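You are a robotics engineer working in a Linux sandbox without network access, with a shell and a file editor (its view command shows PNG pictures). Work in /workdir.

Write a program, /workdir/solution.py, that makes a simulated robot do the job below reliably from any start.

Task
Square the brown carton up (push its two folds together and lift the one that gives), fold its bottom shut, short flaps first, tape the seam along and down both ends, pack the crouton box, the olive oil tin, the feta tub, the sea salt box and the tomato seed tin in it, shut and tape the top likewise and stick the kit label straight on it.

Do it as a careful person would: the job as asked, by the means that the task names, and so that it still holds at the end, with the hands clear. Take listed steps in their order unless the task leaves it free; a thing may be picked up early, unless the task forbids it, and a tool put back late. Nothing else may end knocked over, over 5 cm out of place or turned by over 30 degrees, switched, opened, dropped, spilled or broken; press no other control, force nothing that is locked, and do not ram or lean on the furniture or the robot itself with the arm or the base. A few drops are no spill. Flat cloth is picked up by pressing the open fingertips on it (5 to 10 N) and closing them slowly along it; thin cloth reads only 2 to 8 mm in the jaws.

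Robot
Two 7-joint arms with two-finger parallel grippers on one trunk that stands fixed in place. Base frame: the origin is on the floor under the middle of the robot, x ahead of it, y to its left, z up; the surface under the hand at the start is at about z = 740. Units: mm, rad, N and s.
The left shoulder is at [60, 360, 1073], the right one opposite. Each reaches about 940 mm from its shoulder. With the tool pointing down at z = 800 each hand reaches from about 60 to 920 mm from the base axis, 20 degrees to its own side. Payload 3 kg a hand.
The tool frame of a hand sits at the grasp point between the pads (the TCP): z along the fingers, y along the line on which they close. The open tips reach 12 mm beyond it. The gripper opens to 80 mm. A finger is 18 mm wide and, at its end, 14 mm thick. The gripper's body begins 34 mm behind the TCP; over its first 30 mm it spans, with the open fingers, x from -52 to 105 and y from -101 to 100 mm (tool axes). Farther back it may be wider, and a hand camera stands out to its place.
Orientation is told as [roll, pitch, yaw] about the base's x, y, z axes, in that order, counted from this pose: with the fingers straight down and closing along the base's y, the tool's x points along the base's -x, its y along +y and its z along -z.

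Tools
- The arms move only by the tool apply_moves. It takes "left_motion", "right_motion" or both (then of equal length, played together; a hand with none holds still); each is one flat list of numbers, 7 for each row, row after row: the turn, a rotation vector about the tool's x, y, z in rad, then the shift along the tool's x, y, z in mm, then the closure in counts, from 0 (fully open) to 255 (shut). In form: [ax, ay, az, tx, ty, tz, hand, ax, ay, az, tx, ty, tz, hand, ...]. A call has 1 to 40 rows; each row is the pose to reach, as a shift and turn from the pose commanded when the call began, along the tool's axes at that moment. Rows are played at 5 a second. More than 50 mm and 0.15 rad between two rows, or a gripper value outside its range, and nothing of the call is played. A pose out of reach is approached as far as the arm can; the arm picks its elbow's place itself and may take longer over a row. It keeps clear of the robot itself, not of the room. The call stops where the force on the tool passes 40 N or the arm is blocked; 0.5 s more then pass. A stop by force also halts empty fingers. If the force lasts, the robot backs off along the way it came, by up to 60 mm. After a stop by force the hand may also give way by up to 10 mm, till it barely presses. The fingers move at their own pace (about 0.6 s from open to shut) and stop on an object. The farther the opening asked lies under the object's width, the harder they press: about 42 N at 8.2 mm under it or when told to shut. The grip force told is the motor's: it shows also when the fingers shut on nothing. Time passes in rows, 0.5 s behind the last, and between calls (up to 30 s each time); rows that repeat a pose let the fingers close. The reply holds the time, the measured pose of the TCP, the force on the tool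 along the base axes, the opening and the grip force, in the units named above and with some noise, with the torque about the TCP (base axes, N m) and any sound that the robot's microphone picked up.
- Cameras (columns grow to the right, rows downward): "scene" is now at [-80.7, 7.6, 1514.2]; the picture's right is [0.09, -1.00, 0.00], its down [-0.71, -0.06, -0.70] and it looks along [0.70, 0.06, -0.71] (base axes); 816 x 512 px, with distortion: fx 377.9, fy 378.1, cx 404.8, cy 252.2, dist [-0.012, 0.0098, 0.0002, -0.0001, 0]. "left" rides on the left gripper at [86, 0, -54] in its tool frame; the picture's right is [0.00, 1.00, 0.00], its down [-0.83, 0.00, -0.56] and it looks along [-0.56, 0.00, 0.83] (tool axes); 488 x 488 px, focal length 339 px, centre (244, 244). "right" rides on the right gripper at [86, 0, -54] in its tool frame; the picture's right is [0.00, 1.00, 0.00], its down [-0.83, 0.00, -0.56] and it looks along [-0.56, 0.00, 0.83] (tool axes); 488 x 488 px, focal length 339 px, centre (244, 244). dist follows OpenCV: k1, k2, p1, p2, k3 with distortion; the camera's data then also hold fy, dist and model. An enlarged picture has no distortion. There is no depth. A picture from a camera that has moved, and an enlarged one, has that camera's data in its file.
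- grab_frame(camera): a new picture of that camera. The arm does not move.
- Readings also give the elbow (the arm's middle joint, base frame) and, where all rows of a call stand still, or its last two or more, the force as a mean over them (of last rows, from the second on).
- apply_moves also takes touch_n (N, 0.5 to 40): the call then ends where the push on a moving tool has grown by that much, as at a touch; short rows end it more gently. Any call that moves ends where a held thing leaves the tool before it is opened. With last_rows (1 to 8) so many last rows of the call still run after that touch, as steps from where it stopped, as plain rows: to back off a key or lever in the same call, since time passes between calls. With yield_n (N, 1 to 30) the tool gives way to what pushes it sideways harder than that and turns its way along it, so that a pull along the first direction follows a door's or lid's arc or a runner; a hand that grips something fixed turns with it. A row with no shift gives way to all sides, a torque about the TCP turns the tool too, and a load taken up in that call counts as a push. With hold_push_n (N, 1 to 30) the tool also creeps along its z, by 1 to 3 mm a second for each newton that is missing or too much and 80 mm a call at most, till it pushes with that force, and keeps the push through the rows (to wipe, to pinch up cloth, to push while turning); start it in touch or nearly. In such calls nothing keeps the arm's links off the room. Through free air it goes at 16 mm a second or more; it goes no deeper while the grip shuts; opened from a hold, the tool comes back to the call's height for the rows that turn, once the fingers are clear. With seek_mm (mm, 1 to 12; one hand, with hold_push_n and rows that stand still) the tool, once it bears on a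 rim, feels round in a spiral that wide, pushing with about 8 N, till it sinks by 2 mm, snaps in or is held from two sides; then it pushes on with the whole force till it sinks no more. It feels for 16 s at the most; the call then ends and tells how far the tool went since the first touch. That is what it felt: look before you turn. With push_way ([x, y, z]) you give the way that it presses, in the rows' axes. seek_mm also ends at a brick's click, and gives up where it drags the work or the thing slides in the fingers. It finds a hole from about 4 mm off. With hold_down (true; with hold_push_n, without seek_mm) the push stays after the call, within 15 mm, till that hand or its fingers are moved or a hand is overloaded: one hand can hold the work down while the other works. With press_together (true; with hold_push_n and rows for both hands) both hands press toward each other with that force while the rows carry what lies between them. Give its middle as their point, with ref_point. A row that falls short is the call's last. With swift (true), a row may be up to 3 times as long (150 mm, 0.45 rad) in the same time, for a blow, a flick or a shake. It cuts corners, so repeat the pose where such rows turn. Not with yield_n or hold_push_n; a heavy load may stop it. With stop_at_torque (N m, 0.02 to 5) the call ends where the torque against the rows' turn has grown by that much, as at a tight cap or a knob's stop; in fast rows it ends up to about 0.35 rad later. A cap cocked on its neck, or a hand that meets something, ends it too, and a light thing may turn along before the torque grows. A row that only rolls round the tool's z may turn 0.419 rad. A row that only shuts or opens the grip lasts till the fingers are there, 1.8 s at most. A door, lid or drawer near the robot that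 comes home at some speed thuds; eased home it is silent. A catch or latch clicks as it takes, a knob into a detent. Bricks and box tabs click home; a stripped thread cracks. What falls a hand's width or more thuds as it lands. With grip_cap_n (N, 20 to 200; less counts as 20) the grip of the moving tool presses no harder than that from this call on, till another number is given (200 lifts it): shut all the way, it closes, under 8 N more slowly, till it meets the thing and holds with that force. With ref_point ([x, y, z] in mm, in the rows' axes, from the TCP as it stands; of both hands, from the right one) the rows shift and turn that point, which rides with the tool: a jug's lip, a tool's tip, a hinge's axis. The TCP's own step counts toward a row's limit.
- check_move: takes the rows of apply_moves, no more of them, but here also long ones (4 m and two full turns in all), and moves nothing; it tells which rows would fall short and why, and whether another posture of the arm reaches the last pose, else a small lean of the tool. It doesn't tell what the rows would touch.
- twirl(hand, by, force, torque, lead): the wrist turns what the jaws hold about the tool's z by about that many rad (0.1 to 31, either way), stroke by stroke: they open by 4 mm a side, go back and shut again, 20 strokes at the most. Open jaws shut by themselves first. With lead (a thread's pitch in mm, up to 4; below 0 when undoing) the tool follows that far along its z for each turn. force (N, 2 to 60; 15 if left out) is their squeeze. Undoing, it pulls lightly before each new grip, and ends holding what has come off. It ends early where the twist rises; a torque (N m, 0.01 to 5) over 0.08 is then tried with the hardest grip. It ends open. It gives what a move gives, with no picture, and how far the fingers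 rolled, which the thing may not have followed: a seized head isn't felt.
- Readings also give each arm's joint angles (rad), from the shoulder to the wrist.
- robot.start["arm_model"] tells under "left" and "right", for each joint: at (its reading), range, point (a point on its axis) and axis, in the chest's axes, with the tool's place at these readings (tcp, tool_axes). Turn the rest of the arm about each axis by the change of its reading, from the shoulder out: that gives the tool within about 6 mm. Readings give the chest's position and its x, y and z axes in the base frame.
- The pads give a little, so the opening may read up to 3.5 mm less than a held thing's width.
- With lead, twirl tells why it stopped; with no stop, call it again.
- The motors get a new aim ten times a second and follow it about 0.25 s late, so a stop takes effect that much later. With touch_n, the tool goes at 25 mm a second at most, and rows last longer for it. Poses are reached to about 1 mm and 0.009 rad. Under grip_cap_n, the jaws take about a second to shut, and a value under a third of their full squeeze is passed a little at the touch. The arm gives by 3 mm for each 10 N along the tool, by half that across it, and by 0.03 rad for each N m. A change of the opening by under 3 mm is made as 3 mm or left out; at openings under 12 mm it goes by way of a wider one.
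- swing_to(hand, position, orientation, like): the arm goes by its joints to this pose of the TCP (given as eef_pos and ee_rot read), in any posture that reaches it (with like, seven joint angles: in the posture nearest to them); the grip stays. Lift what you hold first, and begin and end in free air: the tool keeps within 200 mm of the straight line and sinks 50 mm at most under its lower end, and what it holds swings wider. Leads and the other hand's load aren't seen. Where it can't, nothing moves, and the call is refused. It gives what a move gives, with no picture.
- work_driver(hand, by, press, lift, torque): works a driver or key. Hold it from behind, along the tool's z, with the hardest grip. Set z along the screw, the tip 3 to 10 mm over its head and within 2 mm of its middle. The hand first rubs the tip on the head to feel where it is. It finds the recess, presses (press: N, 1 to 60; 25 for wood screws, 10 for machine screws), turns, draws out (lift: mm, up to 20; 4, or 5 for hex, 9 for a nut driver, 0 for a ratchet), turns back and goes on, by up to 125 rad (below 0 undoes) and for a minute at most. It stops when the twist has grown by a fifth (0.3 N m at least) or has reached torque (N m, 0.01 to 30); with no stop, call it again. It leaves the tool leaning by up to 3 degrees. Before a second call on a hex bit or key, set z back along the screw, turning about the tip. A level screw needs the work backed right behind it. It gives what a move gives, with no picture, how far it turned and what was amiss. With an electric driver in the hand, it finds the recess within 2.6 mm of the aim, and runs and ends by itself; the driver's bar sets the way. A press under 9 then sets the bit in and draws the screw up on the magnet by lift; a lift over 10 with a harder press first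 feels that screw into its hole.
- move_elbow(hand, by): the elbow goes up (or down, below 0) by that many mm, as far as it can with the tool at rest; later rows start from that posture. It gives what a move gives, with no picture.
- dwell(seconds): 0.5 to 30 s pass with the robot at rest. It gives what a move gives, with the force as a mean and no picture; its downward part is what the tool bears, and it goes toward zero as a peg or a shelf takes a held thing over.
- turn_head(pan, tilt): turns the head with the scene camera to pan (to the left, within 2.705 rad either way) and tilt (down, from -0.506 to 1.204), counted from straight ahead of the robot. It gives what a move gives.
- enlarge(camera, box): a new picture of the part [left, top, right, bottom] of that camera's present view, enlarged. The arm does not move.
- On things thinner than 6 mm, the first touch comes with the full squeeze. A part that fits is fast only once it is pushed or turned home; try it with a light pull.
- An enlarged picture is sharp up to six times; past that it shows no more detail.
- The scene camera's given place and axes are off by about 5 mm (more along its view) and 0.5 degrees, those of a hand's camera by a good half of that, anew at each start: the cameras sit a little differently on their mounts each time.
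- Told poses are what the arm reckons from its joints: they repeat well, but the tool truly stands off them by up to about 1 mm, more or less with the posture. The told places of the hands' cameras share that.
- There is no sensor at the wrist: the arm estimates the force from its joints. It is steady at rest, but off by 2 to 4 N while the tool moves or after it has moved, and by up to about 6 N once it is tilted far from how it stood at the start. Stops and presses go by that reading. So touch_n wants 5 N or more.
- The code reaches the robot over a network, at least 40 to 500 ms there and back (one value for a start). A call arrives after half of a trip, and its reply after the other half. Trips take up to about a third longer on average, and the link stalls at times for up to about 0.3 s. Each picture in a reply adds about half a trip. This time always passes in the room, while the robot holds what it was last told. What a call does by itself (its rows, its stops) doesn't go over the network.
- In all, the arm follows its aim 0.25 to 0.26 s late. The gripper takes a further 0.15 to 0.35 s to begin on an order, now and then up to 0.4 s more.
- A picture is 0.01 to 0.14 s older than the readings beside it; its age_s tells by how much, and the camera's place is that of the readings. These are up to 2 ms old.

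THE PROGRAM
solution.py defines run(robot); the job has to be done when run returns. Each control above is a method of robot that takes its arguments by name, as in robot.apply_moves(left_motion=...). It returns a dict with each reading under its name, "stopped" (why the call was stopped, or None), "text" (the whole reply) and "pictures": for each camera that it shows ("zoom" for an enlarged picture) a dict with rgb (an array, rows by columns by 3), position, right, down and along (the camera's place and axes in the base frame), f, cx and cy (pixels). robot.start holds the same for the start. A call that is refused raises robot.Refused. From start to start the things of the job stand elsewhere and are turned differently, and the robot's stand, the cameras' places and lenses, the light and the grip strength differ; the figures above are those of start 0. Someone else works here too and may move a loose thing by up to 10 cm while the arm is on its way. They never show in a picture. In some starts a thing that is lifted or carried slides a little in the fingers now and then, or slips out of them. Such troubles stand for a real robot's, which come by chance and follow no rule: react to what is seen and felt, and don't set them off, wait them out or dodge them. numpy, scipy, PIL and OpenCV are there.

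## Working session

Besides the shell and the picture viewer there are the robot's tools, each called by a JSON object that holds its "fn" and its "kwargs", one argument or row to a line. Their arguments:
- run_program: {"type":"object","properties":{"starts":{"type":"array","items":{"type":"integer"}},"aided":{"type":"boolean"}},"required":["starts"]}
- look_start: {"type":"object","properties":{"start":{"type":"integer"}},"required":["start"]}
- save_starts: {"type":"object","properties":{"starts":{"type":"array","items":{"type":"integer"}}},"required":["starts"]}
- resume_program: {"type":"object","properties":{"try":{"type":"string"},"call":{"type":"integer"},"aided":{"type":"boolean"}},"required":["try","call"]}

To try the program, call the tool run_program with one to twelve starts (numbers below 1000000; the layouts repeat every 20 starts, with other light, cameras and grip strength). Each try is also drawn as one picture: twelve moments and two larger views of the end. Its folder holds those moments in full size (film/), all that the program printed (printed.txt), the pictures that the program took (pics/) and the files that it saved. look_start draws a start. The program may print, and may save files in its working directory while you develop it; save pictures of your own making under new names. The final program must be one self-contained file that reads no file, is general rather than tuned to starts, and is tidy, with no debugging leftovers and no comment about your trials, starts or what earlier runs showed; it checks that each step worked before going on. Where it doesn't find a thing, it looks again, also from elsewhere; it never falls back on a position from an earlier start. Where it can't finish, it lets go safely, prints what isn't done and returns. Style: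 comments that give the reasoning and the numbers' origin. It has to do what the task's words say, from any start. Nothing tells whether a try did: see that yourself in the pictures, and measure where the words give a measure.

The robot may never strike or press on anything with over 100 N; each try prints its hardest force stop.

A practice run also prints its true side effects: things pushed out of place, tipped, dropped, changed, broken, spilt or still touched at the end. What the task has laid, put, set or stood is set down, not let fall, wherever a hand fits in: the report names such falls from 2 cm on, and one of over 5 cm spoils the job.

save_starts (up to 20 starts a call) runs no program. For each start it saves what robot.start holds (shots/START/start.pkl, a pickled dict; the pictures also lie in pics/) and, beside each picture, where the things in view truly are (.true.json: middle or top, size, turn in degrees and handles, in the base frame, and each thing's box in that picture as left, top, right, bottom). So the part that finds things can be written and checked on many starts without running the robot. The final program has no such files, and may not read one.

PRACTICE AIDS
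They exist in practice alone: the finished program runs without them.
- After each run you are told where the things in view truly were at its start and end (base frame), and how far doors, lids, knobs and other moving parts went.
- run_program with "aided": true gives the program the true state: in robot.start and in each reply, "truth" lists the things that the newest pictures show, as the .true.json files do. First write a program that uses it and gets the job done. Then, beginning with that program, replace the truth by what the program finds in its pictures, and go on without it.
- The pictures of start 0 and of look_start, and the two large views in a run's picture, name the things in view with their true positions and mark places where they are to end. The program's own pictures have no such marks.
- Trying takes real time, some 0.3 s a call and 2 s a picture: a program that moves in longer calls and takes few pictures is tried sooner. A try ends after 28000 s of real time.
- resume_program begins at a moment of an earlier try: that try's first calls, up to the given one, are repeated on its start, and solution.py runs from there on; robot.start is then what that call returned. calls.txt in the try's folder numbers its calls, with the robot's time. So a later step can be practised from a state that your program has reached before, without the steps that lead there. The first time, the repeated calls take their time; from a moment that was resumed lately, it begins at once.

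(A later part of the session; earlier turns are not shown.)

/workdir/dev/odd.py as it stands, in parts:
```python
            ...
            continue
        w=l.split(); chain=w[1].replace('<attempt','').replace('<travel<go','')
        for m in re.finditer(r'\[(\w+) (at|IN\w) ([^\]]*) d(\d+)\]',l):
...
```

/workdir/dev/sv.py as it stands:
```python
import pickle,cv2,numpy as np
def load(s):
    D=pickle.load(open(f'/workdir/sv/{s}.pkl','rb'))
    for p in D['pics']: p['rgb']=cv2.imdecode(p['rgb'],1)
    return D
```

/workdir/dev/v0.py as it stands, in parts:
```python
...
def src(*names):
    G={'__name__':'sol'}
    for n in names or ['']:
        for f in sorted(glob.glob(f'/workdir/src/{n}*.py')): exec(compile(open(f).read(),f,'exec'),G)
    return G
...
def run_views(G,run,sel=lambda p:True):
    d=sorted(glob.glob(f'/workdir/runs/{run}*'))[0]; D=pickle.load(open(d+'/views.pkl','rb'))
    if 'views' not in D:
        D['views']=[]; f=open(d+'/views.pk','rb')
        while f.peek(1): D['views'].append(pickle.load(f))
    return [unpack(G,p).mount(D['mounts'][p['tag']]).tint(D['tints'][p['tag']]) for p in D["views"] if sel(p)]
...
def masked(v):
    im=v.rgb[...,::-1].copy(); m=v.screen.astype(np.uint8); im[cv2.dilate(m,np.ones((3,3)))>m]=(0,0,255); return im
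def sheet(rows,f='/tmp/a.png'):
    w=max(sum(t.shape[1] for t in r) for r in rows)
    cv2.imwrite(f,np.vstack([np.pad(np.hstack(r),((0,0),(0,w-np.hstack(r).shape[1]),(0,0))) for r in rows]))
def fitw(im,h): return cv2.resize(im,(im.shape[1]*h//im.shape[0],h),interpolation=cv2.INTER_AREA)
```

{"fn": "run_program", "kwargs": {
  "starts": [20,24,25,26,28,29,31,32,34,23],
  "aided": true
}}

```text
start 20: the program ran to its end; ended at 1236 s after 729 calls; force stops 0; side effects: none; picture: runs/082_start20/film.png
truly, at the start (base frame, mm): brown carton middle [610.0, 75.0, 742.0], turned -96.0 degrees; crouton box middle [492.0, 321.0, 760.0], turned -22.0 degrees; brown carton inside top [565.0, 79.0, 828.0], turned -96.0 degrees; olive oil tin middle [588.0, 469.0, 756.0], turned -142.0 degrees; feta tub middle [619.0, 350.0, 758.0], turned -17.0 degrees; sea salt box middle [460.0, 483.0, 756.0], turned -13.0 degrees; tomato seed tin middle [615.0, -459.0, 751.0], turned -80.0 degrees; kit label middle [745.0, 386.0, 815.0], turned -123.0 degrees; brown carton back bottom flap middle [499.0, -85.0, 752.0], turned to 0.0 degrees (shut 90.0, open 0.0); brown carton back wall middle [592.0, -94.0, 752.0], turned to 178.0 degrees (shut 90.0, open 0.0); brown carton front bottom flap middle [516.0, 84.0, 742.0], turned to 0.0 degrees (shut 90.0, open 0.0); brown carton left bottom flap middle [524.0, 119.0, 749.0], turned to 0.0 degrees (shut 90.0, open 0.0); brown carton left wall middle [613.0, 110.0, 749.0], turned to 2.0 degrees (shut 90.0, open 0.0); brown carton back top flap middle [686.0, -104.0, 752.0], turned to 0.0 degrees (shut 90.0, open 0.0); brown carton front top flap middle [703.0, 65.0, 742.0], turned to 0.0 degrees (shut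 90.0, open 0.0); brown carton left top flap middle [703.0, 101.0, 749.0], turned to 0.0 degrees (shut 90.0, open 0.0)
truly, at the end (base frame, mm): brown carton middle [690.0, 38.0, 792.0], turned -69.0 degrees; kit label middle [573.0, -16.0, 845.0], turned -158.0 degrees; planter pot middle [569.0, -595.0, 769.0], turned -90.0 degrees; folded green t-shirt middle [566.0, 685.0, 771.0], turned -89.0 degrees; planter pot middle [569.0, -681.0, 769.0], turned -90.0 degrees; folded green t-shirt middle [569.0, 689.0, 750.0], turned -91.0 degrees; planter pot middle [569.0, -767.0, 769.0], turned -90.0 degrees; chive seedling middle [694.0, -608.0, 794.0], turned -90.0 degrees
truly, parts that move: brown carton back bottom flap turns from 90 (shut) to 0 (open) degrees: 0 at the start, 0 to 90.3 on the way, 90 at the end; brown carton back wall turns from 90 (shut) to 0 (open) degrees: 178 at the start, 45 to 178 on the way, 90.1 at the end; brown carton front bottom flap turns from 90 (shut) to 0 (open) degrees: 0 at the start, -0.2 to 90.3 on the way, 90 at the end; brown carton left bottom flap turns from 90 (shut) to 0 (open) degrees: 0 at the start, -0.2 to 98.2 on the way, 89.7 at the end; brown carton left wall turns from 90 (shut) to 0 (open) degrees: 2 at the start, 2 to 135 on the way, 89.9 at the end; brown carton back top flap turns from 90 (shut) to 0 (open) degrees: 0 at the start, 0 to 90.3 on the way, 90.1 at the end; brown carton front top flap turns from 90 (shut) to 0 (open) degrees: 0 at the start, -1.4 to 90.3 on the way, 90.1 at the end; brown carton left top flap turns from 90 (shut) to 0 (open) degrees: 0 at the start, 0 to 99.8 on the way, 89.9 at the end
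ALL DONE
calls 720 refused 9 t 1236.1 wall 1754

start 24: the program ran to its end; ended at 889 s after 441 calls; force stops 2, the hardest at 44 N; side effects: none; picture: runs/082_start24/film.png
truly, at the start (base frame, mm): brown carton middle [419.0, 5.0, 742.0], turned -90.0 degrees; crouton box middle [308.0, 208.0, 760.0], turned 171.0 degrees; brown carton inside top [374.0, 5.0, 828.0], turned -90.0 degrees; olive oil tin middle [323.0, 390.0, 756.0], turned 52.0 degrees; feta tub middle [449.0, 220.0, 758.0], turned -157.0 degrees; sea salt box middle [461.0, 337.0, 756.0], turned -136.0 degrees; tomato seed tin middle [303.0, -574.0, 751.0], turned -4.0 degrees; kit label middle [554.0, 250.0, 815.0], turned -90.0 degrees; brown carton back top flap middle [513.0, -165.0, 752.0], turned to 0.0 degrees (shut 90.0, open 0.0); brown carton back wall middle [419.0, -165.0, 752.0], turned to 178.0 degrees (shut 90.0, open 0.0); brown carton front top flap middle [513.0, 5.0, 742.0], turned to 0.0 degrees (shut 90.0, open 0.0); brown carton left top flap middle [509.0, 40.0, 749.0], turned to 0.0 degrees (shut 90.0, open 0.0); brown carton left wall middle [419.0, 40.0, 749.0], turned to 2.0 degrees (shut 90.0, open 0.0); brown carton back bottom flap middle [325.0, -165.0, 752.0], turned to 0.0 degrees (shut 90.0, open 0.0); brown carton front bottom flap middle [325.0, 5.0, 742.0], turned to 0.0 degrees (shut 90.0, open 0.0); brown carton left bottom flap middle [329.0, 40.0, 749.0], turned to 0.0 degrees (shut 90.0, open 0.0)
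truly, at the end (base frame, mm): brown carton middle [469.0, 7.0, 792.0], turned -65.0 degrees; crouton box middle [534.0, 409.0, 760.0], turned 141.0 degrees; olive oil tin middle [323.0, 390.0, 756.0], turned 52.0 degrees; feta tub middle [416.0, 423.0, 758.0], turned 23.0 degrees; sea salt box middle [461.0, 337.0, 756.0], turned -136.0 degrees; tomato seed tin middle [303.0, -574.0, 751.0], turned -4.0 degrees; kit label middle [554.0, 250.0, 815.0], turned -90.0 degrees; brown carton left top flap middle [339.0, 80.0, 882.0], turned to 1.3 degrees (shut 90.0, open 0.0); brown carton right top flap middle [440.0, -139.0, 882.0], turned to 1.3 degrees (shut 90.0, open 0.0); brown carton front top flap middle [469.0, 7.0, 886.0], turned to 0.3 degrees (shut 90.0, open 0.0); brown carton right wall middle [440.0, -140.0, 792.0], turned to 89.9 degrees (shut 90.0, open 0.0); brown carton left wall middle [339.0, 81.0, 792.0], turned to 89.9 degrees (shut 90.0, open 0.0); brown carton back top flap middle [311.0, -66.0, 886.0], turned to 0.3 degrees (shut 90.0, open 0.0); leaflet middle [793.0, -110.0, 873.0], turned -90.0 degrees; label feeder middle [580.0, 250.0, 777.0], turned -90.0 degrees; brown carton right bottom flap middle [423.0, -101.0, 746.0], turned to 89.9 degrees (shut 90.0, open 0.0)
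truly, parts that move: brown carton back top flap turns from 90 (shut) to 0 (open) degrees: 0 at the start, 0 to 2.8 on the way, 0.3 at the end; brown carton back wall turns from 90 (shut) to 0 (open) degrees: 178 at the start, 45 to 178 on the way, 90 at the end; brown carton front top flap turns from 90 (shut) to 0 (open) degrees: 0 at the start, -1.8 to 0.4 on the way, 0.3 at the end; brown carton left top flap turns from 90 (shut) to 0 (open) degrees: 0 at the start, 0 to 3.9 on the way, 1.3 at the end; brown carton left wall turns from 90 (shut) to 0 (open) degrees: 2 at the start, 2 to 135 on the way, 89.9 at the end; brown carton back bottom flap turns from 90 (shut) to 0 (open) degrees: 0 at the start, 0 to 90.3 on the way, 90.1 at the end; brown carton front bottom flap turns from 90 (shut) to 0 (open) degrees: 0 at the start, -0.1 to 90.3 on the way, 90.1 at the end; brown carton left bottom flap turns from 90 (shut) to 0 (open) degrees: 0 at the start, 0 to 99.5 on the way, 89.9 at the end
FAILED in turn_upright call 439 Unfinished('cannot find the carton') ['attempt:1680', 'turn_upright:2287', 'see_carton:1769']
calls 440 refused 1 t 880.3 wall 1395

start 25: the program ran to its end; ended at 1206 s after 750 calls; force stops 0; side effects: none; picture: runs/082_start25/film.png
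truly, at the start (base frame, mm): brown carton middle [441.0, 158.0, 742.0], turned -83.0 degrees; crouton box middle [444.0, 377.0, 760.0], turned -10.0 degrees; brown carton inside top [396.0, 153.0, 828.0], turned -83.0 degrees; olive oil tin middle [410.0, 487.0, 756.0], turned -56.0 degrees; feta tub middle [586.0, 334.0, 758.0], turned 7.0 degrees; sea salt box middle [511.0, 492.0, 756.0], turned 11.0 degrees; tomato seed tin middle [452.0, -438.0, 751.0], turned -84.0 degrees; kit label middle [633.0, 450.0, 815.0], turned -90.0 degrees; brown carton back wall middle [460.0, -11.0, 752.0], turned to 178.0 degrees (shut 90.0, open 0.0); brown carton back top flap middle [553.0, 0.0, 752.0], turned to 0.0 degrees (shut 90.0, open 0.0); brown carton back bottom flap middle [367.0, -22.0, 752.0], turned to 0.0 degrees (shut 90.0, open 0.0); brown carton front top flap middle [534.0, 169.0, 742.0], turned to 0.0 degrees (shut 90.0, open 0.0); brown carton left wall middle [437.0, 193.0, 749.0], turned to 2.0 degrees (shut 90.0, open 0.0); brown carton left top flap middle [526.0, 203.0, 749.0], turned to 0.0 degrees (shut 90.0, open 0.0); brown carton front bottom flap middle [348.0, 147.0, 742.0], turned to 0.0 degrees (shut 90.0, open 0.0); brown carton left bottom flap middle [347.0, 183.0, 749.0], turned to 0.0 degrees (shut 90.0, open 0.0)
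truly, at the end (base frame, mm): brown carton middle [613.0, 112.0, 792.0], turned -74.0 degrees; kit label middle [493.0, 67.0, 845.0], turned -163.0 degrees; planter pot middle [519.0, -545.0, 769.0], turned -90.0 degrees; planter pot middle [519.0, -631.0, 769.0], turned -90.0 degrees; planter pot middle [519.0, -717.0, 769.0], turned -90.0 degrees; folded green t-shirt middle [516.0, 735.0, 771.0], turned -89.0 degrees; chive seedling middle [644.0, -558.0, 794.0], turned -90.0 degrees; basil seedling middle [644.0, -630.0, 791.0], turned -90.0 degrees; folded green t-shirt middle [519.0, 739.0, 750.0], turned -91.0 degrees; purple basil seedling middle [644.0, -702.0, 791.0], turned -90.0 degrees; label feeder middle [659.0, 451.0, 777.0], turned -90.0 degrees
truly, parts that move: brown carton back wall turns from 90 (shut) to 0 (open) degrees: 178 at the start, 45 to 178 on the way, 90.1 at the end; brown carton back top flap turns from 90 (shut) to 0 (open) degrees: 0 at the start, -0.1 to 90.3 on the way, 90.1 at the end; brown carton back bottom flap turns from 90 (shut) to 0 (open) degrees: 0 at the start, -0.5 to 90.3 on the way, 90 at the end; brown carton front top flap turns from 90 (shut) to 0 (open) degrees: 0 at the start, -1.1 to 90.3 on the way, 90.1 at the end; brown carton left wall turns from 90 (shut) to 0 (open) degrees: 2 at the start, 2 to 135 on the way, 89.9 at the end; brown carton left top flap turns from 90 (shut) to 0 (open) degrees: 0 at the start, 0 to 102.2 on the way, 89.9 at the end; brown carton front bottom flap turns from 90 (shut) to 0 (open) degrees: 0 at the start, 0 to 90.3 on the way, 90 at the end; brown carton left bottom flap turns from 90 (shut) to 0 (open) degrees: 0 at the start, -0.2 to 101.6 on the way, 89.7 at the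 end
ALL DONE
calls 744 refused 6 t 1205.5 wall 1775

start 26: the program ran to its end; ended at 1221 s after 774 calls; force stops 1, the hardest at 45 N; side effects: none; picture: runs/082_start26/film.png
truly, at the start (base frame, mm): brown carton middle [439.0, 71.0, 742.0], turned -76.0 degrees; crouton box middle [488.0, 268.0, 760.0], turned 18.0 degrees; brown carton inside top [395.0, 61.0, 828.0], turned -76.0 degrees; olive oil tin middle [455.0, 386.0, 756.0], turned 98.0 degrees; feta tub middle [560.0, 429.0, 758.0], turned 161.0 degrees; sea salt box middle [661.0, 157.0, 756.0], turned -101.0 degrees; tomato seed tin middle [422.0, -479.0, 751.0], turned -116.0 degrees; kit label middle [695.0, 320.0, 815.0], turned -115.0 degrees; brown carton back wall middle [478.0, -94.0, 752.0], turned to 178.0 degrees (shut 90.0, open 0.0); brown carton back top flap middle [570.0, -72.0, 752.0], turned to 0.0 degrees (shut 90.0, open 0.0); brown carton back bottom flap middle [387.0, -116.0, 752.0], turned to 0.0 degrees (shut 90.0, open 0.0); brown carton front top flap middle [530.0, 93.0, 742.0], turned to 0.0 degrees (shut 90.0, open 0.0); brown carton left wall middle [430.0, 105.0, 749.0], turned to 2.0 degrees (shut 90.0, open 0.0); brown carton front bottom flap middle [347.0, 49.0, 742.0], turned to 0.0 degrees (shut 90.0, open 0.0); brown carton left top flap middle [518.0, 126.0, 749.0], turned to 0.0 degrees (shut 90.0, open 0.0); brown carton left bottom flap middle [343.0, 84.0, 749.0], turned to 0.0 degrees (shut 90.0, open 0.0)
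truly, at the end (base frame, mm): brown carton middle [691.0, -2.0, 792.0], turned -69.0 degrees; kit label middle [575.0, -52.0, 845.0], turned -159.0 degrees; folded green t-shirt middle [516.0, 635.0, 771.0], turned -89.0 degrees; planter pot middle [519.0, -645.0, 769.0], turned -90.0 degrees; folded green t-shirt middle [519.0, 640.0, 750.0], turned -91.0 degrees; planter pot middle [519.0, -731.0, 769.0], turned -90.0 degrees; chive seedling middle [644.0, -658.0, 794.0], turned -90.0 degrees; basil seedling middle [644.0, -730.0, 791.0], turned -90.0 degrees
truly, parts that move: brown carton back wall turns from 90 (shut) to 0 (open) degrees: 178 at the start, 45 to 178 on the way, 90 at the end; brown carton back top flap turns from 90 (shut) to 0 (open) degrees: 0 at the start, -0.1 to 90.3 on the way, 90.1 at the end; brown carton back bottom flap turns from 90 (shut) to 0 (open) degrees: 0 at the start, 0 to 90.3 on the way, 90 at the end; brown carton front top flap turns from 90 (shut) to 0 (open) degrees: 0 at the start, -1.7 to 90.3 on the way, 90.1 at the end; brown carton left wall turns from 90 (shut) to 0 (open) degrees: 2 at the start, 2 to 135 on the way, 90 at the end; brown carton front bottom flap turns from 90 (shut) to 0 (open) degrees: 0 at the start, 0 to 90.3 on the way, 90 at the end; brown carton left top flap turns from 90 (shut) to 0 (open) degrees: 0 at the start, 0 to 99.7 on the way, 89.9 at the end; brown carton left bottom flap turns from 90 (shut) to 0 (open) degrees: 0 at the start, -0.2 to 100.1 on the way, 89.7 at the end
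ALL DONE
calls 767 refused 7 t 1220.6 wall 1830

start 28: the program ran to its end; ended at 1258 s after 795 calls; force stops 1, the hardest at 40 N; side effects: none; picture: runs/082_start28/film.png
truly, at the start (base frame, mm): brown carton middle [529.0, 24.0, 742.0], turned -89.0 degrees; crouton box middle [461.0, 245.0, 760.0], turned 66.0 degrees; brown carton inside top [485.0, 23.0, 828.0], turned -89.0 degrees; olive oil tin middle [567.0, 353.0, 756.0], turned -102.0 degrees; feta tub middle [562.0, 242.0, 758.0], turned 115.0 degrees; sea salt box middle [752.0, 124.0, 756.0], turned -23.0 degrees; tomato seed tin middle [453.0, -524.0, 751.0], turned 164.0 degrees; kit label middle [698.0, 310.0, 815.0], turned -94.0 degrees; brown carton back top flap middle [627.0, -144.0, 752.0], turned to 0.0 degrees (shut 90.0, open 0.0); brown carton back wall middle [533.0, -146.0, 752.0], turned to 178.0 degrees (shut 90.0, open 0.0); brown carton back bottom flap middle [439.0, -148.0, 752.0], turned to 0.0 degrees (shut 90.0, open 0.0); label feeder middle [724.0, 308.0, 777.0], turned -94.0 degrees; brown carton front top flap middle [623.0, 26.0, 742.0], turned to 0.0 degrees (shut 90.0, open 0.0); brown carton left top flap middle [619.0, 61.0, 749.0], turned to 0.0 degrees (shut 90.0, open 0.0); green tape gun middle [592.0, -391.0, 769.0], turned -7.0 degrees; brown carton left wall middle [529.0, 59.0, 749.0], turned to 2.0 degrees (shut 90.0, open 0.0)
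truly, at the end (base frame, mm): brown carton middle [672.0, 23.0, 792.0], turned -68.0 degrees; kit label middle [558.0, -35.0, 845.0], turned -157.0 degrees; folded green t-shirt middle [566.0, 635.0, 771.0], turned -89.0 degrees; planter pot middle [569.0, -645.0, 769.0], turned -90.0 degrees; folded green t-shirt middle [569.0, 640.0, 750.0], turned -91.0 degrees; planter pot middle [569.0, -731.0, 769.0], turned -90.0 degrees; green tape gun middle [593.0, -391.0, 769.0], turned -7.0 degrees
truly, parts that move: brown carton back top flap turns from 90 (shut) to 0 (open) degrees: 0 at the start, 0 to 90.3 on the way, 90.1 at the end; brown carton back wall turns from 90 (shut) to 0 (open) degrees: 178 at the start, 45 to 178 on the way, 90 at the end; brown carton back bottom flap turns from 90 (shut) to 0 (open) degrees: 0 at the start, -0.4 to 90.3 on the way, 90 at the end; brown carton front top flap turns from 90 (shut) to 0 (open) degrees: 0 at the start, -2.5 to 90.3 on the way, 90.1 at the end; brown carton left top flap turns from 90 (shut) to 0 (open) degrees: 0 at the start, 0 to 98.6 on the way, 89.9 at the end; brown carton left wall turns from 90 (shut) to 0 (open) degrees: 2 at the start, 2 to 135 on the way, 90 at the end; brown carton right bottom flap turns from 90 (shut) to 0 (open) degrees: -0 at the start, -0.3 to 99.9 on the way, 89.7 at the end; brown carton right wall turns from 90 (shut) to 0 (open) degrees: 2 at the start, 2 to 135 on the way, 90 at the end
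ALL DONE
calls 789 refused 6 t 1257.5 wall 1874

start 29: the program ran to its end; ended at 1201 s after 735 calls; force stops 0; side effects: none; picture: runs/082_start29/film.png
truly, at the start (base frame, mm): brown carton middle [529.0, 152.0, 742.0], turned -73.0 degrees; crouton box middle [418.0, 368.0, 760.0], turned -11.0 degrees; brown carton inside top [487.0, 139.0, 828.0], turned -73.0 degrees; olive oil tin middle [629.0, 536.0, 756.0], turned -41.0 degrees; feta tub middle [414.0, 465.0, 758.0], turned -56.0 degrees; sea salt box middle [588.0, 373.0, 756.0], turned 86.0 degrees; tomato seed tin middle [461.0, -409.0, 751.0], turned 2.0 degrees; kit label middle [720.0, 395.0, 815.0], turned -126.0 degrees; brown carton back wall middle [579.0, -11.0, 752.0], turned to 178.0 degrees (shut 90.0, open 0.0); brown carton back bottom flap middle [489.0, -38.0, 752.0], turned to 0.0 degrees (shut 90.0, open 0.0); brown carton back top flap middle [668.0, 17.0, 752.0], turned to 0.0 degrees (shut 90.0, open 0.0); green tape gun middle [537.0, -224.0, 769.0], turned 23.0 degrees; brown carton front bottom flap middle [439.0, 125.0, 742.0], turned to 0.0 degrees (shut 90.0, open 0.0); brown carton left wall middle [519.0, 185.0, 749.0], turned to 2.0 degrees (shut 90.0, open 0.0); brown carton front top flap middle [619.0, 179.0, 742.0], turned to 0.0 degrees (shut 90.0, open 0.0); brown carton left bottom flap middle [433.0, 159.0, 749.0], turned to 0.0 degrees (shut 90.0, open 0.0)
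truly, at the end (base frame, mm): brown carton middle [649.0, 148.0, 792.0], turned -63.0 degrees; kit label middle [539.0, 83.0, 845.0], turned -153.0 degrees; planter pot middle [519.0, -545.0, 769.0], turned -90.0 degrees; planter pot middle [519.0, -631.0, 769.0], turned -90.0 degrees; planter pot middle [519.0, -717.0, 769.0], turned -90.0 degrees; folded green t-shirt middle [516.0, 735.0, 771.0], turned -89.0 degrees; chive seedling middle [644.0, -558.0, 794.0], turned -90.0 degrees; basil seedling middle [644.0, -630.0, 791.0], turned -90.0 degrees; folded green t-shirt middle [519.0, 739.0, 750.0], turned -91.0 degrees; purple basil seedling middle [644.0, -702.0, 791.0], turned -90.0 degrees
truly, parts that move: brown carton back wall turns from 90 (shut) to 0 (open) degrees: 178 at the start, 45 to 178 on the way, 90 at the end; brown carton back bottom flap turns from 90 (shut) to 0 (open) degrees: 0 at the start, -0.6 to 90.3 on the way, 90 at the end; brown carton back top flap turns from 90 (shut) to 0 (open) degrees: 0 at the start, -0.1 to 90.3 on the way, 90.1 at the end; brown carton front bottom flap turns from 90 (shut) to 0 (open) degrees: 0 at the start, -0.1 to 90.3 on the way, 90 at the end; brown carton left wall turns from 90 (shut) to 0 (open) degrees: 2 at the start, 2 to 135 on the way, 90 at the end; brown carton front top flap turns from 90 (shut) to 0 (open) degrees: 0 at the start, -1.7 to 90.3 on the way, 90.1 at the end; brown carton left bottom flap turns from 90 (shut) to 0 (open) degrees: 0 at the start, -0.3 to 101.8 on the way, 89.7 at the end; brown carton left top flap turns from 90 (shut) to 0 (open) degrees: 0 at the start, 0 to 100.1 on the way, 89.9 at the end
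ALL DONE
calls 729 refused 6 t 1201.3 wall 1666

start 31: the program ran to its end; ended at 263 s after 69 calls; force stops 0; side effects: none; picture: runs/082_start31/film.png
truly, at the start (base frame, mm): crouton box middle [413.0, 291.0, 760.0], turned 168.0 degrees; brown carton inside top [374.0, 105.0, 828.0], turned -90.0 degrees; olive oil tin middle [321.0, 483.0, 756.0], turned -131.0 degrees; feta tub middle [496.0, 473.0, 758.0], turned -54.0 degrees; sea salt box middle [609.0, 171.0, 756.0], turned 27.0 degrees; tomato seed tin middle [381.0, -463.0, 751.0], turned 57.0 degrees; kit label middle [554.0, 350.0, 815.0], turned -90.0 degrees; leaflet middle [793.0, -10.0, 873.0], turned -90.0 degrees; label feeder middle [580.0, 350.0, 777.0], turned -90.0 degrees; brown carton back top flap middle [513.0, -65.0, 752.0], turned to 0.0 degrees (shut 90.0, open 0.0); folded green t-shirt middle [416.0, 685.0, 771.0], turned -89.0 degrees; folded green t-shirt middle [419.0, 689.0, 750.0], turned -91.0 degrees; brown carton front top flap middle [513.0, 105.0, 742.0], turned to 0.0 degrees (shut 90.0, open 0.0); brown carton left top flap middle [509.0, 140.0, 749.0], turned to 0.0 degrees (shut 90.0, open 0.0); brown carton back wall middle [419.0, -65.0, 752.0], turned to 178.0 degrees (shut 90.0, open 0.0); brown carton left wall middle [419.0, 140.0, 749.0], turned to 2.0 degrees (shut 90.0, open 0.0)
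truly, at the end (base frame, mm): brown carton middle [370.0, 125.0, 742.0], turned -81.0 degrees; crouton box middle [413.0, 390.0, 760.0], turned 139.0 degrees; brown carton inside top [326.0, 118.0, 828.0], turned -81.0 degrees; olive oil tin middle [321.0, 483.0, 756.0], turned -131.0 degrees; feta tub middle [496.0, 473.0, 758.0], turned -54.0 degrees; sea salt box middle [609.0, 171.0, 756.0], turned 27.0 degrees; tomato seed tin middle [381.0, -463.0, 751.0], turned 57.0 degrees; kit label middle [554.0, 350.0, 815.0], turned -90.0 degrees; brown carton back wall middle [396.0, -43.0, 752.0], turned to 178.0 degrees (shut 90.0, open 0.0); brown carton left wall middle [365.0, 160.0, 749.0], turned to 2.0 degrees (shut 90.0, open 0.0); brown carton back bottom flap middle [303.0, -57.0, 752.0], turned to 0.0 degrees (shut 90.0, open 0.0); brown carton left bottom flap middle [276.0, 146.0, 749.0], turned to 0.0 degrees (shut 90.0, open 0.0); brown carton back top flap middle [488.0, -29.0, 752.0], turned to 0.0 degrees (shut 90.0, open 0.0); brown carton left top flap middle [454.0, 173.0, 749.0], turned to 0.0 degrees (shut 90.0, open 0.0); brown carton front bottom flap middle [277.0, 111.0, 742.0], turned to 0.0 degrees (shut 90.0, open 0.0); brown carton front top flap middle [463.0, 139.0, 742.0], turned to 0.0 degrees (shut 90.0, open 0.0)
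truly, parts that move: brown carton back top flap turns from 90 (shut) to 0 (open) degrees: 0 at the start, 0 to 0 on the way, 0 at the end; brown carton front top flap turns from 90 (shut) to 0 (open) degrees: 0 at the start, 0 to 0 on the way, 0 at the end; brown carton left top flap turns from 90 (shut) to 0 (open) degrees: 0 at the start, 0 to 0 on the way, 0 at the end; brown carton back wall turns from 90 (shut) to 0 (open) degrees: 178 at the start, 178 to 178 on the way, 178 at the end; brown carton left wall turns from 90 (shut) to 0 (open) degrees: 2 at the start, 2 to 2 on the way, 2 at the end; brown carton left bottom flap turns from 90 (shut) to 0 (open) degrees: 0 at the start, 0 to 0 on the way, 0 at the end; brown carton front bottom flap turns from 90 (shut) to 0 (open) degrees: 0 at the start, 0 to 0 on the way, 0 at the end; brown carton right wall turns from 90 (shut) to 0 (open) degrees: 2 at the start, 2 to 2 on the way, 2 at the end
FAILED in square_up call 68 Unfinished('no posture of the left arm fits') ['attempt:1684']
calls 69 refused 0 t 231.9 wall 849

start 32: the program ran to its end; ended at 1470 s after 878 calls; force stops 0; side effects: none; picture: runs/082_start32/film.png
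truly, at the start (base frame, mm): brown carton middle [619.0, 55.0, 742.0], turned -90.0 degrees; crouton box middle [534.0, 260.0, 760.0], turned 0.0 degrees; brown carton inside top [574.0, 55.0, 828.0], turned -90.0 degrees; olive oil tin middle [655.0, 313.0, 756.0], turned -93.0 degrees; feta tub middle [575.0, 447.0, 758.0], turned -165.0 degrees; sea salt box middle [730.0, 203.0, 756.0], turned -1.0 degrees; tomato seed tin middle [470.0, -521.0, 751.0], turned 21.0 degrees; kit label middle [754.0, 300.0, 815.0], turned -90.0 degrees; brown carton back wall middle [619.0, -115.0, 752.0], turned to 178.0 degrees (shut 90.0, open 0.0); brown carton right bottom flap middle [529.0, -150.0, 745.0], turned to -0.0 degrees (shut 90.0, open 0.0); green tape gun middle [648.0, -356.0, 769.0], turned 2.0 degrees; brown carton back top flap middle [713.0, -115.0, 752.0], turned to 0.0 degrees (shut 90.0, open 0.0); brown carton back bottom flap middle [525.0, -115.0, 752.0], turned to 0.0 degrees (shut 90.0, open 0.0); label feeder middle [780.0, 300.0, 777.0], turned -90.0 degrees; folded green t-shirt middle [616.0, 635.0, 771.0], turned -89.0 degrees; brown carton left wall middle [619.0, 90.0, 749.0], turned to 2.0 degrees (shut 90.0, open 0.0)
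truly, at the end (base frame, mm): brown carton middle [693.0, 21.0, 792.0], turned -64.0 degrees; kit label middle [754.0, 300.0, 815.0], turned -90.0 degrees; brown carton left top flap middle [580.0, 53.0, 839.0], turned to 90.0 degrees (shut 90.0, open 0.0); brown carton right top flap middle [650.0, -88.0, 839.0], turned to 90.0 degrees (shut 90.0, open 0.0); brown carton left wall middle [561.0, 92.0, 792.0], turned to 90.0 degrees (shut 90.0, open 0.0); brown carton right wall middle [669.0, -126.0, 792.0], turned to 90.0 degrees (shut 90.0, open 0.0); brown carton front top flap middle [654.0, 2.0, 843.0], turned to 90.3 degrees (shut 90.0, open 0.0); brown carton back top flap middle [576.0, -37.0, 843.0], turned to 90.2 degrees (shut 90.0, open 0.0); green tape gun middle [649.0, -356.0, 769.0], turned 2.0 degrees; brown carton back wall middle [537.0, -56.0, 792.0], turned to 90.0 degrees (shut 90.0, open 0.0); brown carton back bottom flap middle [576.0, -37.0, 742.0], turned to 90.0 degrees (shut 90.0, open 0.0); leaflet middle [993.0, -60.0, 873.0], turned -90.0 degrees; label feeder middle [780.0, 300.0, 777.0], turned -90.0 degrees
truly, parts that move: brown carton back wall turns from 90 (shut) to 0 (open) degrees: 178 at the start, 45 to 178 on the way, 90 at the end; brown carton right bottom flap turns from 90 (shut) to 0 (open) degrees: -0 at the start, -0.3 to 99.9 on the way, 89.7 at the end; brown carton back top flap turns from 90 (shut) to 0 (open) degrees: 0 at the start, 0 to 90.3 on the way, 90.2 at the end; brown carton back bottom flap turns from 90 (shut) to 0 (open) degrees: 0 at the start, -0.7 to 90.3 on the way, 90 at the end; brown carton left wall turns from 90 (shut) to 0 (open) degrees: 2 at the start, 2 to 135 on the way, 90 at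 the end; brown carton left bottom flap turns from 90 (shut) to 0 (open) degrees: 0 at the start, -0.2 to 98.9 on the way, 89.7 at the end; brown carton right wall turns from 90 (shut) to 0 (open) degrees: 2 at the start, 2 to 135 on the way, 90 at the end; brown carton front bottom flap turns from 90 (shut) to 0 (open) degrees: 0 at the start, -0.4 to 90.3 on the way, 90 at the end
FAILED in tape_top call 868 Unfinished('the tape does not hold all along') ['attempt:1680', 'tape:2269']
calls 869 refused 9 t 1468.8 wall 2162

start 34: the program ran to its end; ended at 1343 s after 817 calls; force stops 0; side effects: none; picture: runs/082_start34/film.png
truly, at the start (base frame, mm): brown carton middle [434.0, 60.0, 742.0], turned -88.0 degrees; crouton box middle [441.0, 299.0, 760.0], turned -103.0 degrees; brown carton inside top [389.0, 59.0, 828.0], turned -88.0 degrees; olive oil tin middle [365.0, 485.0, 756.0], turned 16.0 degrees; feta tub middle [673.0, 104.0, 758.0], turned -51.0 degrees; sea salt box middle [501.0, 472.0, 756.0], turned 175.0 degrees; tomato seed tin middle [386.0, -515.0, 751.0], turned 0.0 degrees; kit label middle [580.0, 366.0, 815.0], turned -98.0 degrees; label feeder middle [606.0, 363.0, 777.0], turned -98.0 degrees; brown carton back top flap middle [535.0, -105.0, 752.0], turned to 0.0 degrees (shut 90.0, open 0.0); brown carton back wall middle [441.0, -109.0, 752.0], turned to 178.0 degrees (shut 90.0, open 0.0); green tape gun middle [493.0, -307.0, 769.0], turned -10.0 degrees; brown carton back bottom flap middle [347.0, -113.0, 752.0], turned to 0.0 degrees (shut 90.0, open 0.0); brown carton front top flap middle [528.0, 64.0, 742.0], turned to 0.0 degrees (shut 90.0, open 0.0); brown carton left top flap middle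 [522.0, 99.0, 749.0], turned to 0.0 degrees (shut 90.0, open 0.0); brown carton left wall middle [432.0, 96.0, 749.0], turned to 2.0 degrees (shut 90.0, open 0.0)
truly, at the end (base frame, mm): brown carton middle [667.0, 45.0, 792.0], turned -64.0 degrees; kit label middle [555.0, -18.0, 845.0], turned -154.0 degrees; planter pot middle [469.0, -595.0, 769.0], turned -90.0 degrees; folded green t-shirt middle [466.0, 685.0, 771.0], turned -89.0 degrees; planter pot middle [469.0, -681.0, 769.0], turned -90.0 degrees; chive seedling middle [594.0, -608.0, 794.0], turned -90.0 degrees; folded green t-shirt middle [469.0, 689.0, 750.0], turned -91.0 degrees; basil seedling middle [594.0, -680.0, 791.0], turned -90.0 degrees; planter pot middle [469.0, -767.0, 769.0], turned -90.0 degrees; green tape gun middle [495.0, -307.0, 769.0], turned -10.0 degrees; purple basil seedling middle [594.0, -752.0, 791.0], turned -90.0 degrees; label feeder middle [606.0, 363.0, 777.0], turned -98.0 degrees; seedling holder middle [594.0, -680.0, 754.0], turned -90.0 degrees
truly, parts that move: brown carton back top flap turns from 90 (shut) to 0 (open) degrees: 0 at the start, 0 to 90.3 on the way, 90.1 at the end; brown carton back wall turns from 90 (shut) to 0 (open) degrees: 178 at the start, 45 to 178 on the way, 90.1 at the end; brown carton back bottom flap turns from 90 (shut) to 0 (open) degrees: 0 at the start, 0 to 90.3 on the way, 90 at the end; brown carton front top flap turns from 90 (shut) to 0 (open) degrees: 0 at the start, -0.6 to 90.3 on the way, 90.1 at the end; brown carton left top flap turns from 90 (shut) to 0 (open) degrees: 0 at the start, 0 to 97.8 on the way, 89.9 at the end; brown carton left wall turns from 90 (shut) to 0 (open) degrees: 2 at the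 start, 2 to 135 on the way, 89.9 at the end; brown carton right wall turns from 90 (shut) to 0 (open) degrees: 2 at the start, 2 to 135 on the way, 89.9 at the end; brown carton right bottom flap turns from 90 (shut) to 0 (open) degrees: -0 at the start, -0 to 99.8 on the way, 89.7 at the end
ALL DONE
calls 796 refused 21 t 1342.9 wall 2058

start 23: the program ran to its end; ended at 926 s after 491 calls; force stops 0; side effects: none; picture: runs/082_start23/film.png
truly, at the start (base frame, mm): brown carton middle [474.0, 64.0, 742.0], turned -72.0 degrees; crouton box middle [367.0, 305.0, 760.0], turned 94.0 degrees; brown carton inside top [432.0, 50.0, 828.0], turned -72.0 degrees; olive oil tin middle [340.0, 504.0, 756.0], turned 75.0 degrees; feta tub middle [682.0, 144.0, 758.0], turned -105.0 degrees; sea salt box middle [514.0, 451.0, 756.0], turned 94.0 degrees; tomato seed tin middle [341.0, -470.0, 751.0], turned -102.0 degrees; kit label middle [624.0, 312.0, 815.0], turned -86.0 degrees; brown carton back wall middle [528.0, -97.0, 752.0], turned to 178.0 degrees (shut 90.0, open 0.0); brown carton back top flap middle [617.0, -67.0, 752.0], turned to 0.0 degrees (shut 90.0, open 0.0); brown carton back bottom flap middle [439.0, -126.0, 752.0], turned to 0.0 degrees (shut 90.0, open 0.0); brown carton front top flap middle [563.0, 94.0, 742.0], turned to 0.0 degrees (shut 90.0, open 0.0); brown carton left wall middle [463.0, 98.0, 749.0], turned to 2.0 degrees (shut 90.0, open 0.0); brown carton left top flap middle [548.0, 126.0, 749.0], turned to 0.0 degrees (shut 90.0, open 0.0); brown carton front bottom flap middle [385.0, 35.0, 742.0], turned to 0.0 degrees (shut 90.0, open 0.0); brown carton left bottom flap middle [378.0, 69.0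, 749.0], turned to 0.0 degrees (shut 90.0, open 0.0)
truly, at the end (base frame, mm): brown carton middle [644.0, 63.0, 792.0], turned -60.0 degrees; crouton box middle [547.0, 108.0, 767.0], turned 30.0 degrees; olive oil tin middle [638.0, -46.0, 763.0], turned 31.0 degrees; feta tub middle [653.0, 203.0, 758.0], turned -105.0 degrees; sea salt box middle [514.0, 451.0, 756.0], turned 94.0 degrees; tomato seed tin middle [341.0, -470.0, 751.0], turned -102.0 degrees; kit label middle [624.0, 312.0, 815.0], turned -86.0 degrees; brown carton front top flap middle [644.0, 63.0, 886.0], turned to -0.0 degrees (shut 90.0, open 0.0); label feeder middle [650.0, 314.0, 777.0], turned -86.0 degrees; brown carton left top flap middle [508.0, 125.0, 882.0], turned to 0.0 degrees (shut 90.0, open 0.0); brown carton left wall middle [508.0, 125.0, 792.0], turned to 90.0 degrees (shut 90.0, open 0.0); brown carton left bottom flap middle [529.0, 87.0, 746.0], turned to 89.9 degrees (shut 90.0, open 0.0); brown carton front bottom flap middle [607.0, 41.0, 742.0], turned to 90.1 degrees (shut 90.0, open 0.0); leaflet middle [850.0, 17.0, 873.0], turned -86.0 degrees; brown carton back top flap middle [494.0, -24.0, 886.0], turned to 1.0 degrees (shut 90.0, open 0.0); brown carton right top flap middle [630.0, -86.0, 882.0], turned to -0.0 degrees (shut 90.0, open 0.0)
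truly, parts that move: brown carton back wall turns from 90 (shut) to 0 (open) degrees: 178 at the start, 45 to 178 on the way, 90 at the end; brown carton back top flap turns from 90 (shut) to 0 (open) degrees: 0 at the start, 0 to 2 on the way, 1 at the end; brown carton back bottom flap turns from 90 (shut) to 0 (open) degrees: 0 at the start, 0 to 90.3 on the way, 90.2 at the end; brown carton front top flap turns from 90 (shut) to 0 (open) degrees: 0 at the start, -1.3 to 1.1 on the way, -0 at the end; brown carton left wall turns from 90 (shut) to 0 (open) degrees: 2 at the start, 2 to 135 on the way, 90 at the end; brown carton left top flap turns from 90 (shut) to 0 (open) degrees: 0 at the start, 0 to 0 on the way, 0 at the end; brown carton front bottom flap turns from 90 (shut) to 0 (open) degrees: 0 at the start, -0.1 to 90.3 on the way, 90.1 at the end; brown carton left bottom flap turns from 90 (shut) to 0 (open) degrees: 0 at the start, -0.1 to 101.5 on the way, 89.9 at the end
FAILED in pack call 490 Unfinished('cannot pick up the feta tub') ['attempt:1680', 'pack:2399', 'attempt:1680', 'put_in:2385', 'pick:1918']
calls 491 refused 0 t 925.3 wall 1377
```

```bash
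cd /workdir; for s in 20 24 25 26 28 29 31 32 34 23; do echo "== $s"; grep -E "AGAIN|# plan|# turn|# taped|# label|not there" runs/082_start$s/log.txt | cut -c1-230; done
```

```text
== 20
# plan [600 30 8] 71  [590 0 25] 5  [610 0 20] 5  [610 -40 30] 17  flat 600 -10 -6
# plan [597 27 6] 11  [590 0 25] 5  [610 0 20] 5  [610 0 30] 16  flat 597 27 6
# taped 1.00 1.00 1.00 0.79 0.64 0.70
##### turn_upright
# turn 850 [589 4 27] 8  [610 0 20] 5 
# taped 1.00 1.00 1.00 0.73 0.59 0.68
# label -41.5 -7.7 0.7 q0.63 true -40.8 -9.3 6.5 -88.8 0
== 24
# plan [399 -99 8] 210  [530 -80 30] 34  [490 20 25] 523 {'feta tub', 'crouton box'} [510 -120 30] 173  flat 419 -79 0
# taped 1.00 1.00 1.00 0.75 0.56 0.55
##### turn_upright
# turn 880 [529 -75 34] 254  [490 20 25] 223 
# AGAIN turn_upright stopped in row 4 (left hand): the force on the tool passed its limit at 44 N (the readings ['turn_upright:2299', 'move:440']
# turn 880 [529 -75 34] 254  [490 20 25] 223 
# carton not there q0.23
# carton not there q0.41
# AGAIN turn_upright the carton has been moved ['turn_upright:2289']
# turn 880 [491 18 25] 108  [490 20 25] 223 
# AGAIN turn_upright stopped in row 4 (left hand): the force on the tool passed its limit at 43 N (the readings ['turn_upright:2299', 'move:440']
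# turn 880 [491 18 25] 108  [490 20 25] 223 
# carton not there q0.27
== 25
# plan [511 33 -8] 81  [550 80 20] 21  [530 80 15] 40  [530 80 30] 43  flat 451 73 7
# plan [503 36 -9] 34  [550 80 20] 21  [530 80 15] 40  [530 80 30] 49  flat 503 36 -9
# taped 1.00 1.00 1.00 0.75 0.59 0.66
##### turn_upright
# turn 850 [549 81 23] 22  [530 80 15] 40 
# AGAIN put_gun_back (right hand): the held thing left the tool ['put_gun_back:2159', 'move:440']
# taped 1.00 1.00 1.00 0.70 0.52 0.56
# label -41.7 -9.3 0.5 q0.75 true -41.3 -9.7 6.5 -89.2 0
== 26
# plan [480 89 0] 224 {'crouton box'} [550 40 30] 19  [550 40 30] 29  [490 120 30] 157  flat 460 -11 14
# taped 1.00 1.00 1.00 0.77 0.55 0.66
##### turn_upright
# turn 850 [550 41 33] 22  [610 -40 20] 19 
# taped 1.00 1.00 1.00 0.75 0.53 0.72
# AGAIN lay_label stopped in row 1 (left hand): the force on the tool passed its limit at 45 N (the readings ['lay_label:2437', 'take_label:2420', 'jaws:444', 'move:440']
# label -40.0 -5.1 -0.0 q0.65 true -41.0 -6.3 6.5 -89.8 0
== 28
# plan [593 -61 8] 48  [550 -80 35] 31  [610 -20 25] 6  [550 -80 40] 5  flat 533 -61 1
# plan [584 -62 7] 0  [550 -80 35] 31  [610 -20 25] 6  [550 -80 40] 5  flat 584 -62 7
# taped 1.00 1.00 1.00 0.65 0.51 0.31
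##### turn_upright
# turn 850 [551 -80 36] 45  [590 -20 20] 22 
# AGAIN put_gun_back (right hand): the held thing left the tool ['put_gun_back:2159', 'move:440']
# taped 1.00 1.00 1.00 0.66 0.49 0.70
# AGAIN lay_label stopped in row 1 (left hand): the force on the tool passed its limit at 40 N (the readings ['lay_label:2437', 'take_label:2420', 'jaws:444', 'move:440']
# label -40.7 -8.9 0.2 q0.55 true -42.1 -10.2 6.5 -89.4 0
== 29
# plan [555 111 8] 251 {'crouton box'} [570 60 25] 16  [570 100 25] 25  [530 40 30] 17  flat 555 71 17
# taped 1.00 1.00 1.00 0.67 0.62 0.58
##### turn_upright
# turn 850 [569 63 28] 18  [570 100 25] 25 
# taped 1.00 1.00 1.00 0.69 0.61 0.67
# label -40.8 -7.9 0.5 q0.59 true -41.3 -8.7 6.5 -89.8 0
== 31
# plan [378 40 8] 502 {'crouton box'} [490 -60 30] 31  [550 -40 15] 86  [450 -40 40] 368  flat 418 20 -0
# AGAIN square_up no posture of the left arm fits ['square_up:2005', 'go:1698', 'travel:507']
# plan [378 40 8] 358  [490 -60 30] 31  [550 -40 15] 86  [450 -40 40] 368  flat 378 40 8
# AGAIN square_up no posture of the left arm fits ['square_up:2005', 'go:1698', 'travel:507']
# plan [378 40 8] 358  [490 -60 30] 31  [550 -40 15] 86  [450 -40 40] 368  flat 378 40 8
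# AGAIN square_up no posture of the left arm fits ['square_up:2005', 'go:1698', 'travel:507']
# plan [378 40 8] 358  [490 -60 30] 31  [550 -40 15] 86  [450 -40 40] 368  flat 378 40 8
# AGAIN square_up no posture of the left arm fits ['square_up:2005', 'go:1698', 'travel:507']
# plan [378 40 8] 358  [490 -60 30] 31  [550 -40 15] 86  [450 -40 40] 368  flat 378 40 8
# AGAIN square_up no posture of the left arm fits ['square_up:2005', 'go:1698', 'travel:507']
== 32
# plan [659 -30 0] 42  [590 -20 25] 28  [610 -20 25] 6  [590 -20 30] 15  flat 619 -30 0
# plan [612 -31 0] 52  [590 -20 25] 28  [610 -20 25] 6  [610 -20 30] 16  flat 652 -31 -1
# taped 1.00 1.00 1.00 0.70 0.58 0.54
##### turn_upright
# turn 850 [590 -18 27] 8  [610 -20 25] 6 
# taped 0.25 1.00 1.00 0.00 0.56 0.48
# taped 0.25 1.00 1.00 0.00 0.58 0.52
# taped 0.25 1.00 1.00 0.00 0.57 0.59
== 34
# plan [477 56 -8] 316 {'crouton box'} [530 -60 35] 27  [550 20 25] 35  [450 -20 30] 209  flat 437 -24 2
# plan [491 32 -8] 179 {'feta tub'} [590 0 25] 5  [590 0 25] 8  [570 0 30] 56  flat 471 52 -7
# taped 1.00 1.00 1.00 0.74 0.55 0.58
##### turn_upright
# turn 850 [590 2 27] 8  [590 0 25] 8 
# taped 1.00 1.00 1.00 0.71 0.58 0.50
# label -41.9 -5.5 -0.3 q0.58 true -42.1 -7.0 6.5 -90.3 0
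== 23
# plan [462 3 18] 217  [570 20 30] 15  [570 20 30] 21  [570 -80 30] 123  flat 502 -17 18
# plan [527 3 19] 118  [570 20 30] 15  [570 20 30] 21  [570 -80 30] 80  flat 467 3 19
# plan [522 1 20] 72  [570 20 30] 15  [570 20 30] 21  [570 -80 30] 81  flat 522 1 20
# taped 1.00 1.00 1.00 0.74 0.60 0.53
##### turn_upright
# turn 850 [570 20 32] 18  [570 20 30] 21 
```

```bash
cd /workdir && n=$(grep -n "# turn 880" runs/082_start24/log.txt | head -1 | cut -d: -f1); sed -n "$n,\$p" runs/082_start24/log.txt | grep -vE "^[0-9]+ (swing|hand<|scene<)" | sed -E 's/<(shut|tape|pack|square_up|stick_label) / /; s/^([0-9]+) move</\1 /; s/travel<go</go</; s/<attempt//' | cut -c1-260 | head -24
```

```text
# turn 880 [529 -75 34] 254  [490 20 25] 223 
327 go<turn_upright t657.2 l:443 54 1012 F 4 -3 0 o80 r:380 -540 1100 F 1 1 -0 o80
331 go<turn_upright t664.8 l:443 54 1013 F 4 -2 -1 o80 r:614 -204 1013 F -0 -2 -0 o80
# carton 530 -75 33.7 0.0 90 90 90 90 True q0.46 TRUE C 456 -123 876 y-56 t90 bbf=90 btf=1 bw=90 fbf=90 lbf=90 lw=90 rbf=90 rw=90
335 turn_upright t668.6 l:443 54 918 F 5 -3 -1 o80 r:614 -204 917 F -1 -1 -0 o80
336 turn_upright t670.7 l:450 44 883 F 5 -3 -1 o80 r:607 -195 882 F -1 -1 0 o80
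337 turn_upright t672.6 l:454 39 884 F -1 4 1 o80 r:605 -191 883 F 5 -9 2 o80
# wall grip ['-0 9 2', '0 -10 2']
338 turn_upright t681.5 l:431 144 828 F 0 4 -2 o80 r:548 -106 828 F 4 -9 -1 o80 [brown at 569 56 829 y-65 t90 d215]
339 turn_upright t682.7 l:431 144 828 F 0 3 -4 o80 r:548 -105 827 F 4 -7 -2 o80
340 turn_upright t684.3 l:432 143 813 F 0 -1 2 o80 r:550 -107 803 F 2 -2 -1 o80 STOP stopped in row 4 (left hand): the force on the tool passed its limit at 44 N (the readings are from after the  [brown at 569 55 792 y-65 t90 d37]
# AGAIN turn_upright stopped in row 4 (left hand): the force on the tool passed its limit at 44 N (the readings ['turn_upright:2299', 'move:440']
341 withdraw t685.7 l:431 143 814 F 0 -2 2 o80 r:548 -106 804 F 0 -1 -0 o80 STOP stopped in row 1 (left hand): the force on the tool changed by as much as was asked; the commanded pose now li
342 withdraw t688.1 l:431 143 814 F 2 -1 0 o80 r:548 -107 804 F 0 -1 -1 o80
343 ease<withdraw t690.5 l:431 143 814 F 2 -2 0 o80 r:561 -133 830 F 0 0 -1 o80
344 ease<withdraw t693.6 l:431 143 814 F 2 -2 0 o80 r:561 -133 1078 F -1 -1 -0 o80
345 ease<withdraw t696.1 l:419 170 840 F 4 -4 -1 o80 r:561 -133 1078 F -1 -2 -1 o80
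346 ease<withdraw t699.2 l:420 171 1078 F 4 -2 -2 o80 r:561 -132 1078 F 0 0 -1 o80
350 go<stand_by<look_round<turn_upright t706.6 l:380 540 1099 F -1 -1 -1 o80 r:561 -133 1078 F -0 -1 0 o80
353 go<stand_by<look_round<turn_upright t712.6 l:380 540 1099 F -0 0 -1 o80 r:380 -540 1100 F 1 1 -1 o80
# turn 880 [529 -75 34] 254  [490 20 25] 223 
363 go<turn_upright t733.0 l:443 54 1013 F 6 -1 -1 o80 r:380 -540 1100 F 1 1 -0 o80
367 go<turn_upright t741.1 l:444 54 1013 F 4 -2 -1 o80 r:614 -204 1013 F -1 -1 -1 o80
# carton not there q0.23
```

```bash
cd /workdir && ./py - <<'EOF'
from v0 import *
G=src()
V=run_views(G,'082_start32',lambda p:p['stage']=='tape_top')
V=V[-3:]
rows=[[fitw(masked(v),400) for v in V]]
sheet(rows)
EOF
grep -n "# wall\|# corner\|# top\|# carton\|# held" runs/082_start32/log.txt | tail -32 | cut -c1-150 | grep -v "wall 1" | tail -14
```

```text
780:# carton 615 -16 26.3 -0.2 90 90 90 90 True q0.48 TRUE C 692 23 792 y-64 t90 bbf=90 btf=90 bw=90 fbf=90 ftf=90 lbf=90 ltf=90 lw=90 rbf=90 rtf=90 r
790:# held -174.2 80.1 F 1 1 -3 T -0.1 0.2 -0.1 | -0 2 18 0 True
797:# wall -125.0 -45.0 F 1 -5 -5 T -0.7 0.0 0.1 | 0 1 17 1 False
799:# corner -105.0 9.5 F -1 0 -3 T 0.1 -0.3 0.1 | 0 1 17 1 False
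801:# top -105.0 7.8 F 0 -1 2 T 0.2 -0.3 0.1 | 0 1 16 2 True
821:# held 112.0 24.0 F 0 1 -4 T 0.2 -0.0 -0.0 | -3 7 16 6 True
871:# carton 616 -17 26.4 -0.3 90 90 90 90 True q0.54 TRUE C 692 22 792 y-64 t90 bbf=90 btf=90 bw=90 fbf=90 ftf=90 lbf=90 ltf=90 lw=90 rbf=90 rtf=90 r
895:# carton 616 -17 26.3 -0.2 90 90 90 90 True q0.49 TRUE C 692 22 792 y-64 t90 bbf=90 btf=90 bw=90 fbf=90 ftf=90 lbf=90 ltf=90 lw=90 rbf=90 rtf=90 r
904:# held -174.4 81.4 F -1 2 -4 T -0.1 -0.0 -0.1 | 1 2 18 1 True
911:# wall -125.0 -45.0 F 1 -4 -4 T -0.9 -0.1 -0.1 | 2 0 20 1 False
913:# corner -105.0 9.5 F -0 0 -2 T 0.0 -0.2 0.1 | 2 -0 19 1 False
916:# top -105.0 7.6 F -0 -1 2 T 0.0 -0.3 0.1 | 2 -0 19 2 True
935:# held 112.0 24.0 F 1 -0 -4 T 0.2 -0.0 0.1 | -2 5 15 6 True
989:# carton 616 -18 26.5 -0.5 90 90 90 90 True q0.53 TRUE C 693 21 792 y-64 t90 bbf=90 btf=90 bw=90 fbf=90 ftf=90 lbf=90 ltf=90 lw=90 rbf=90 rtf=90 r
```

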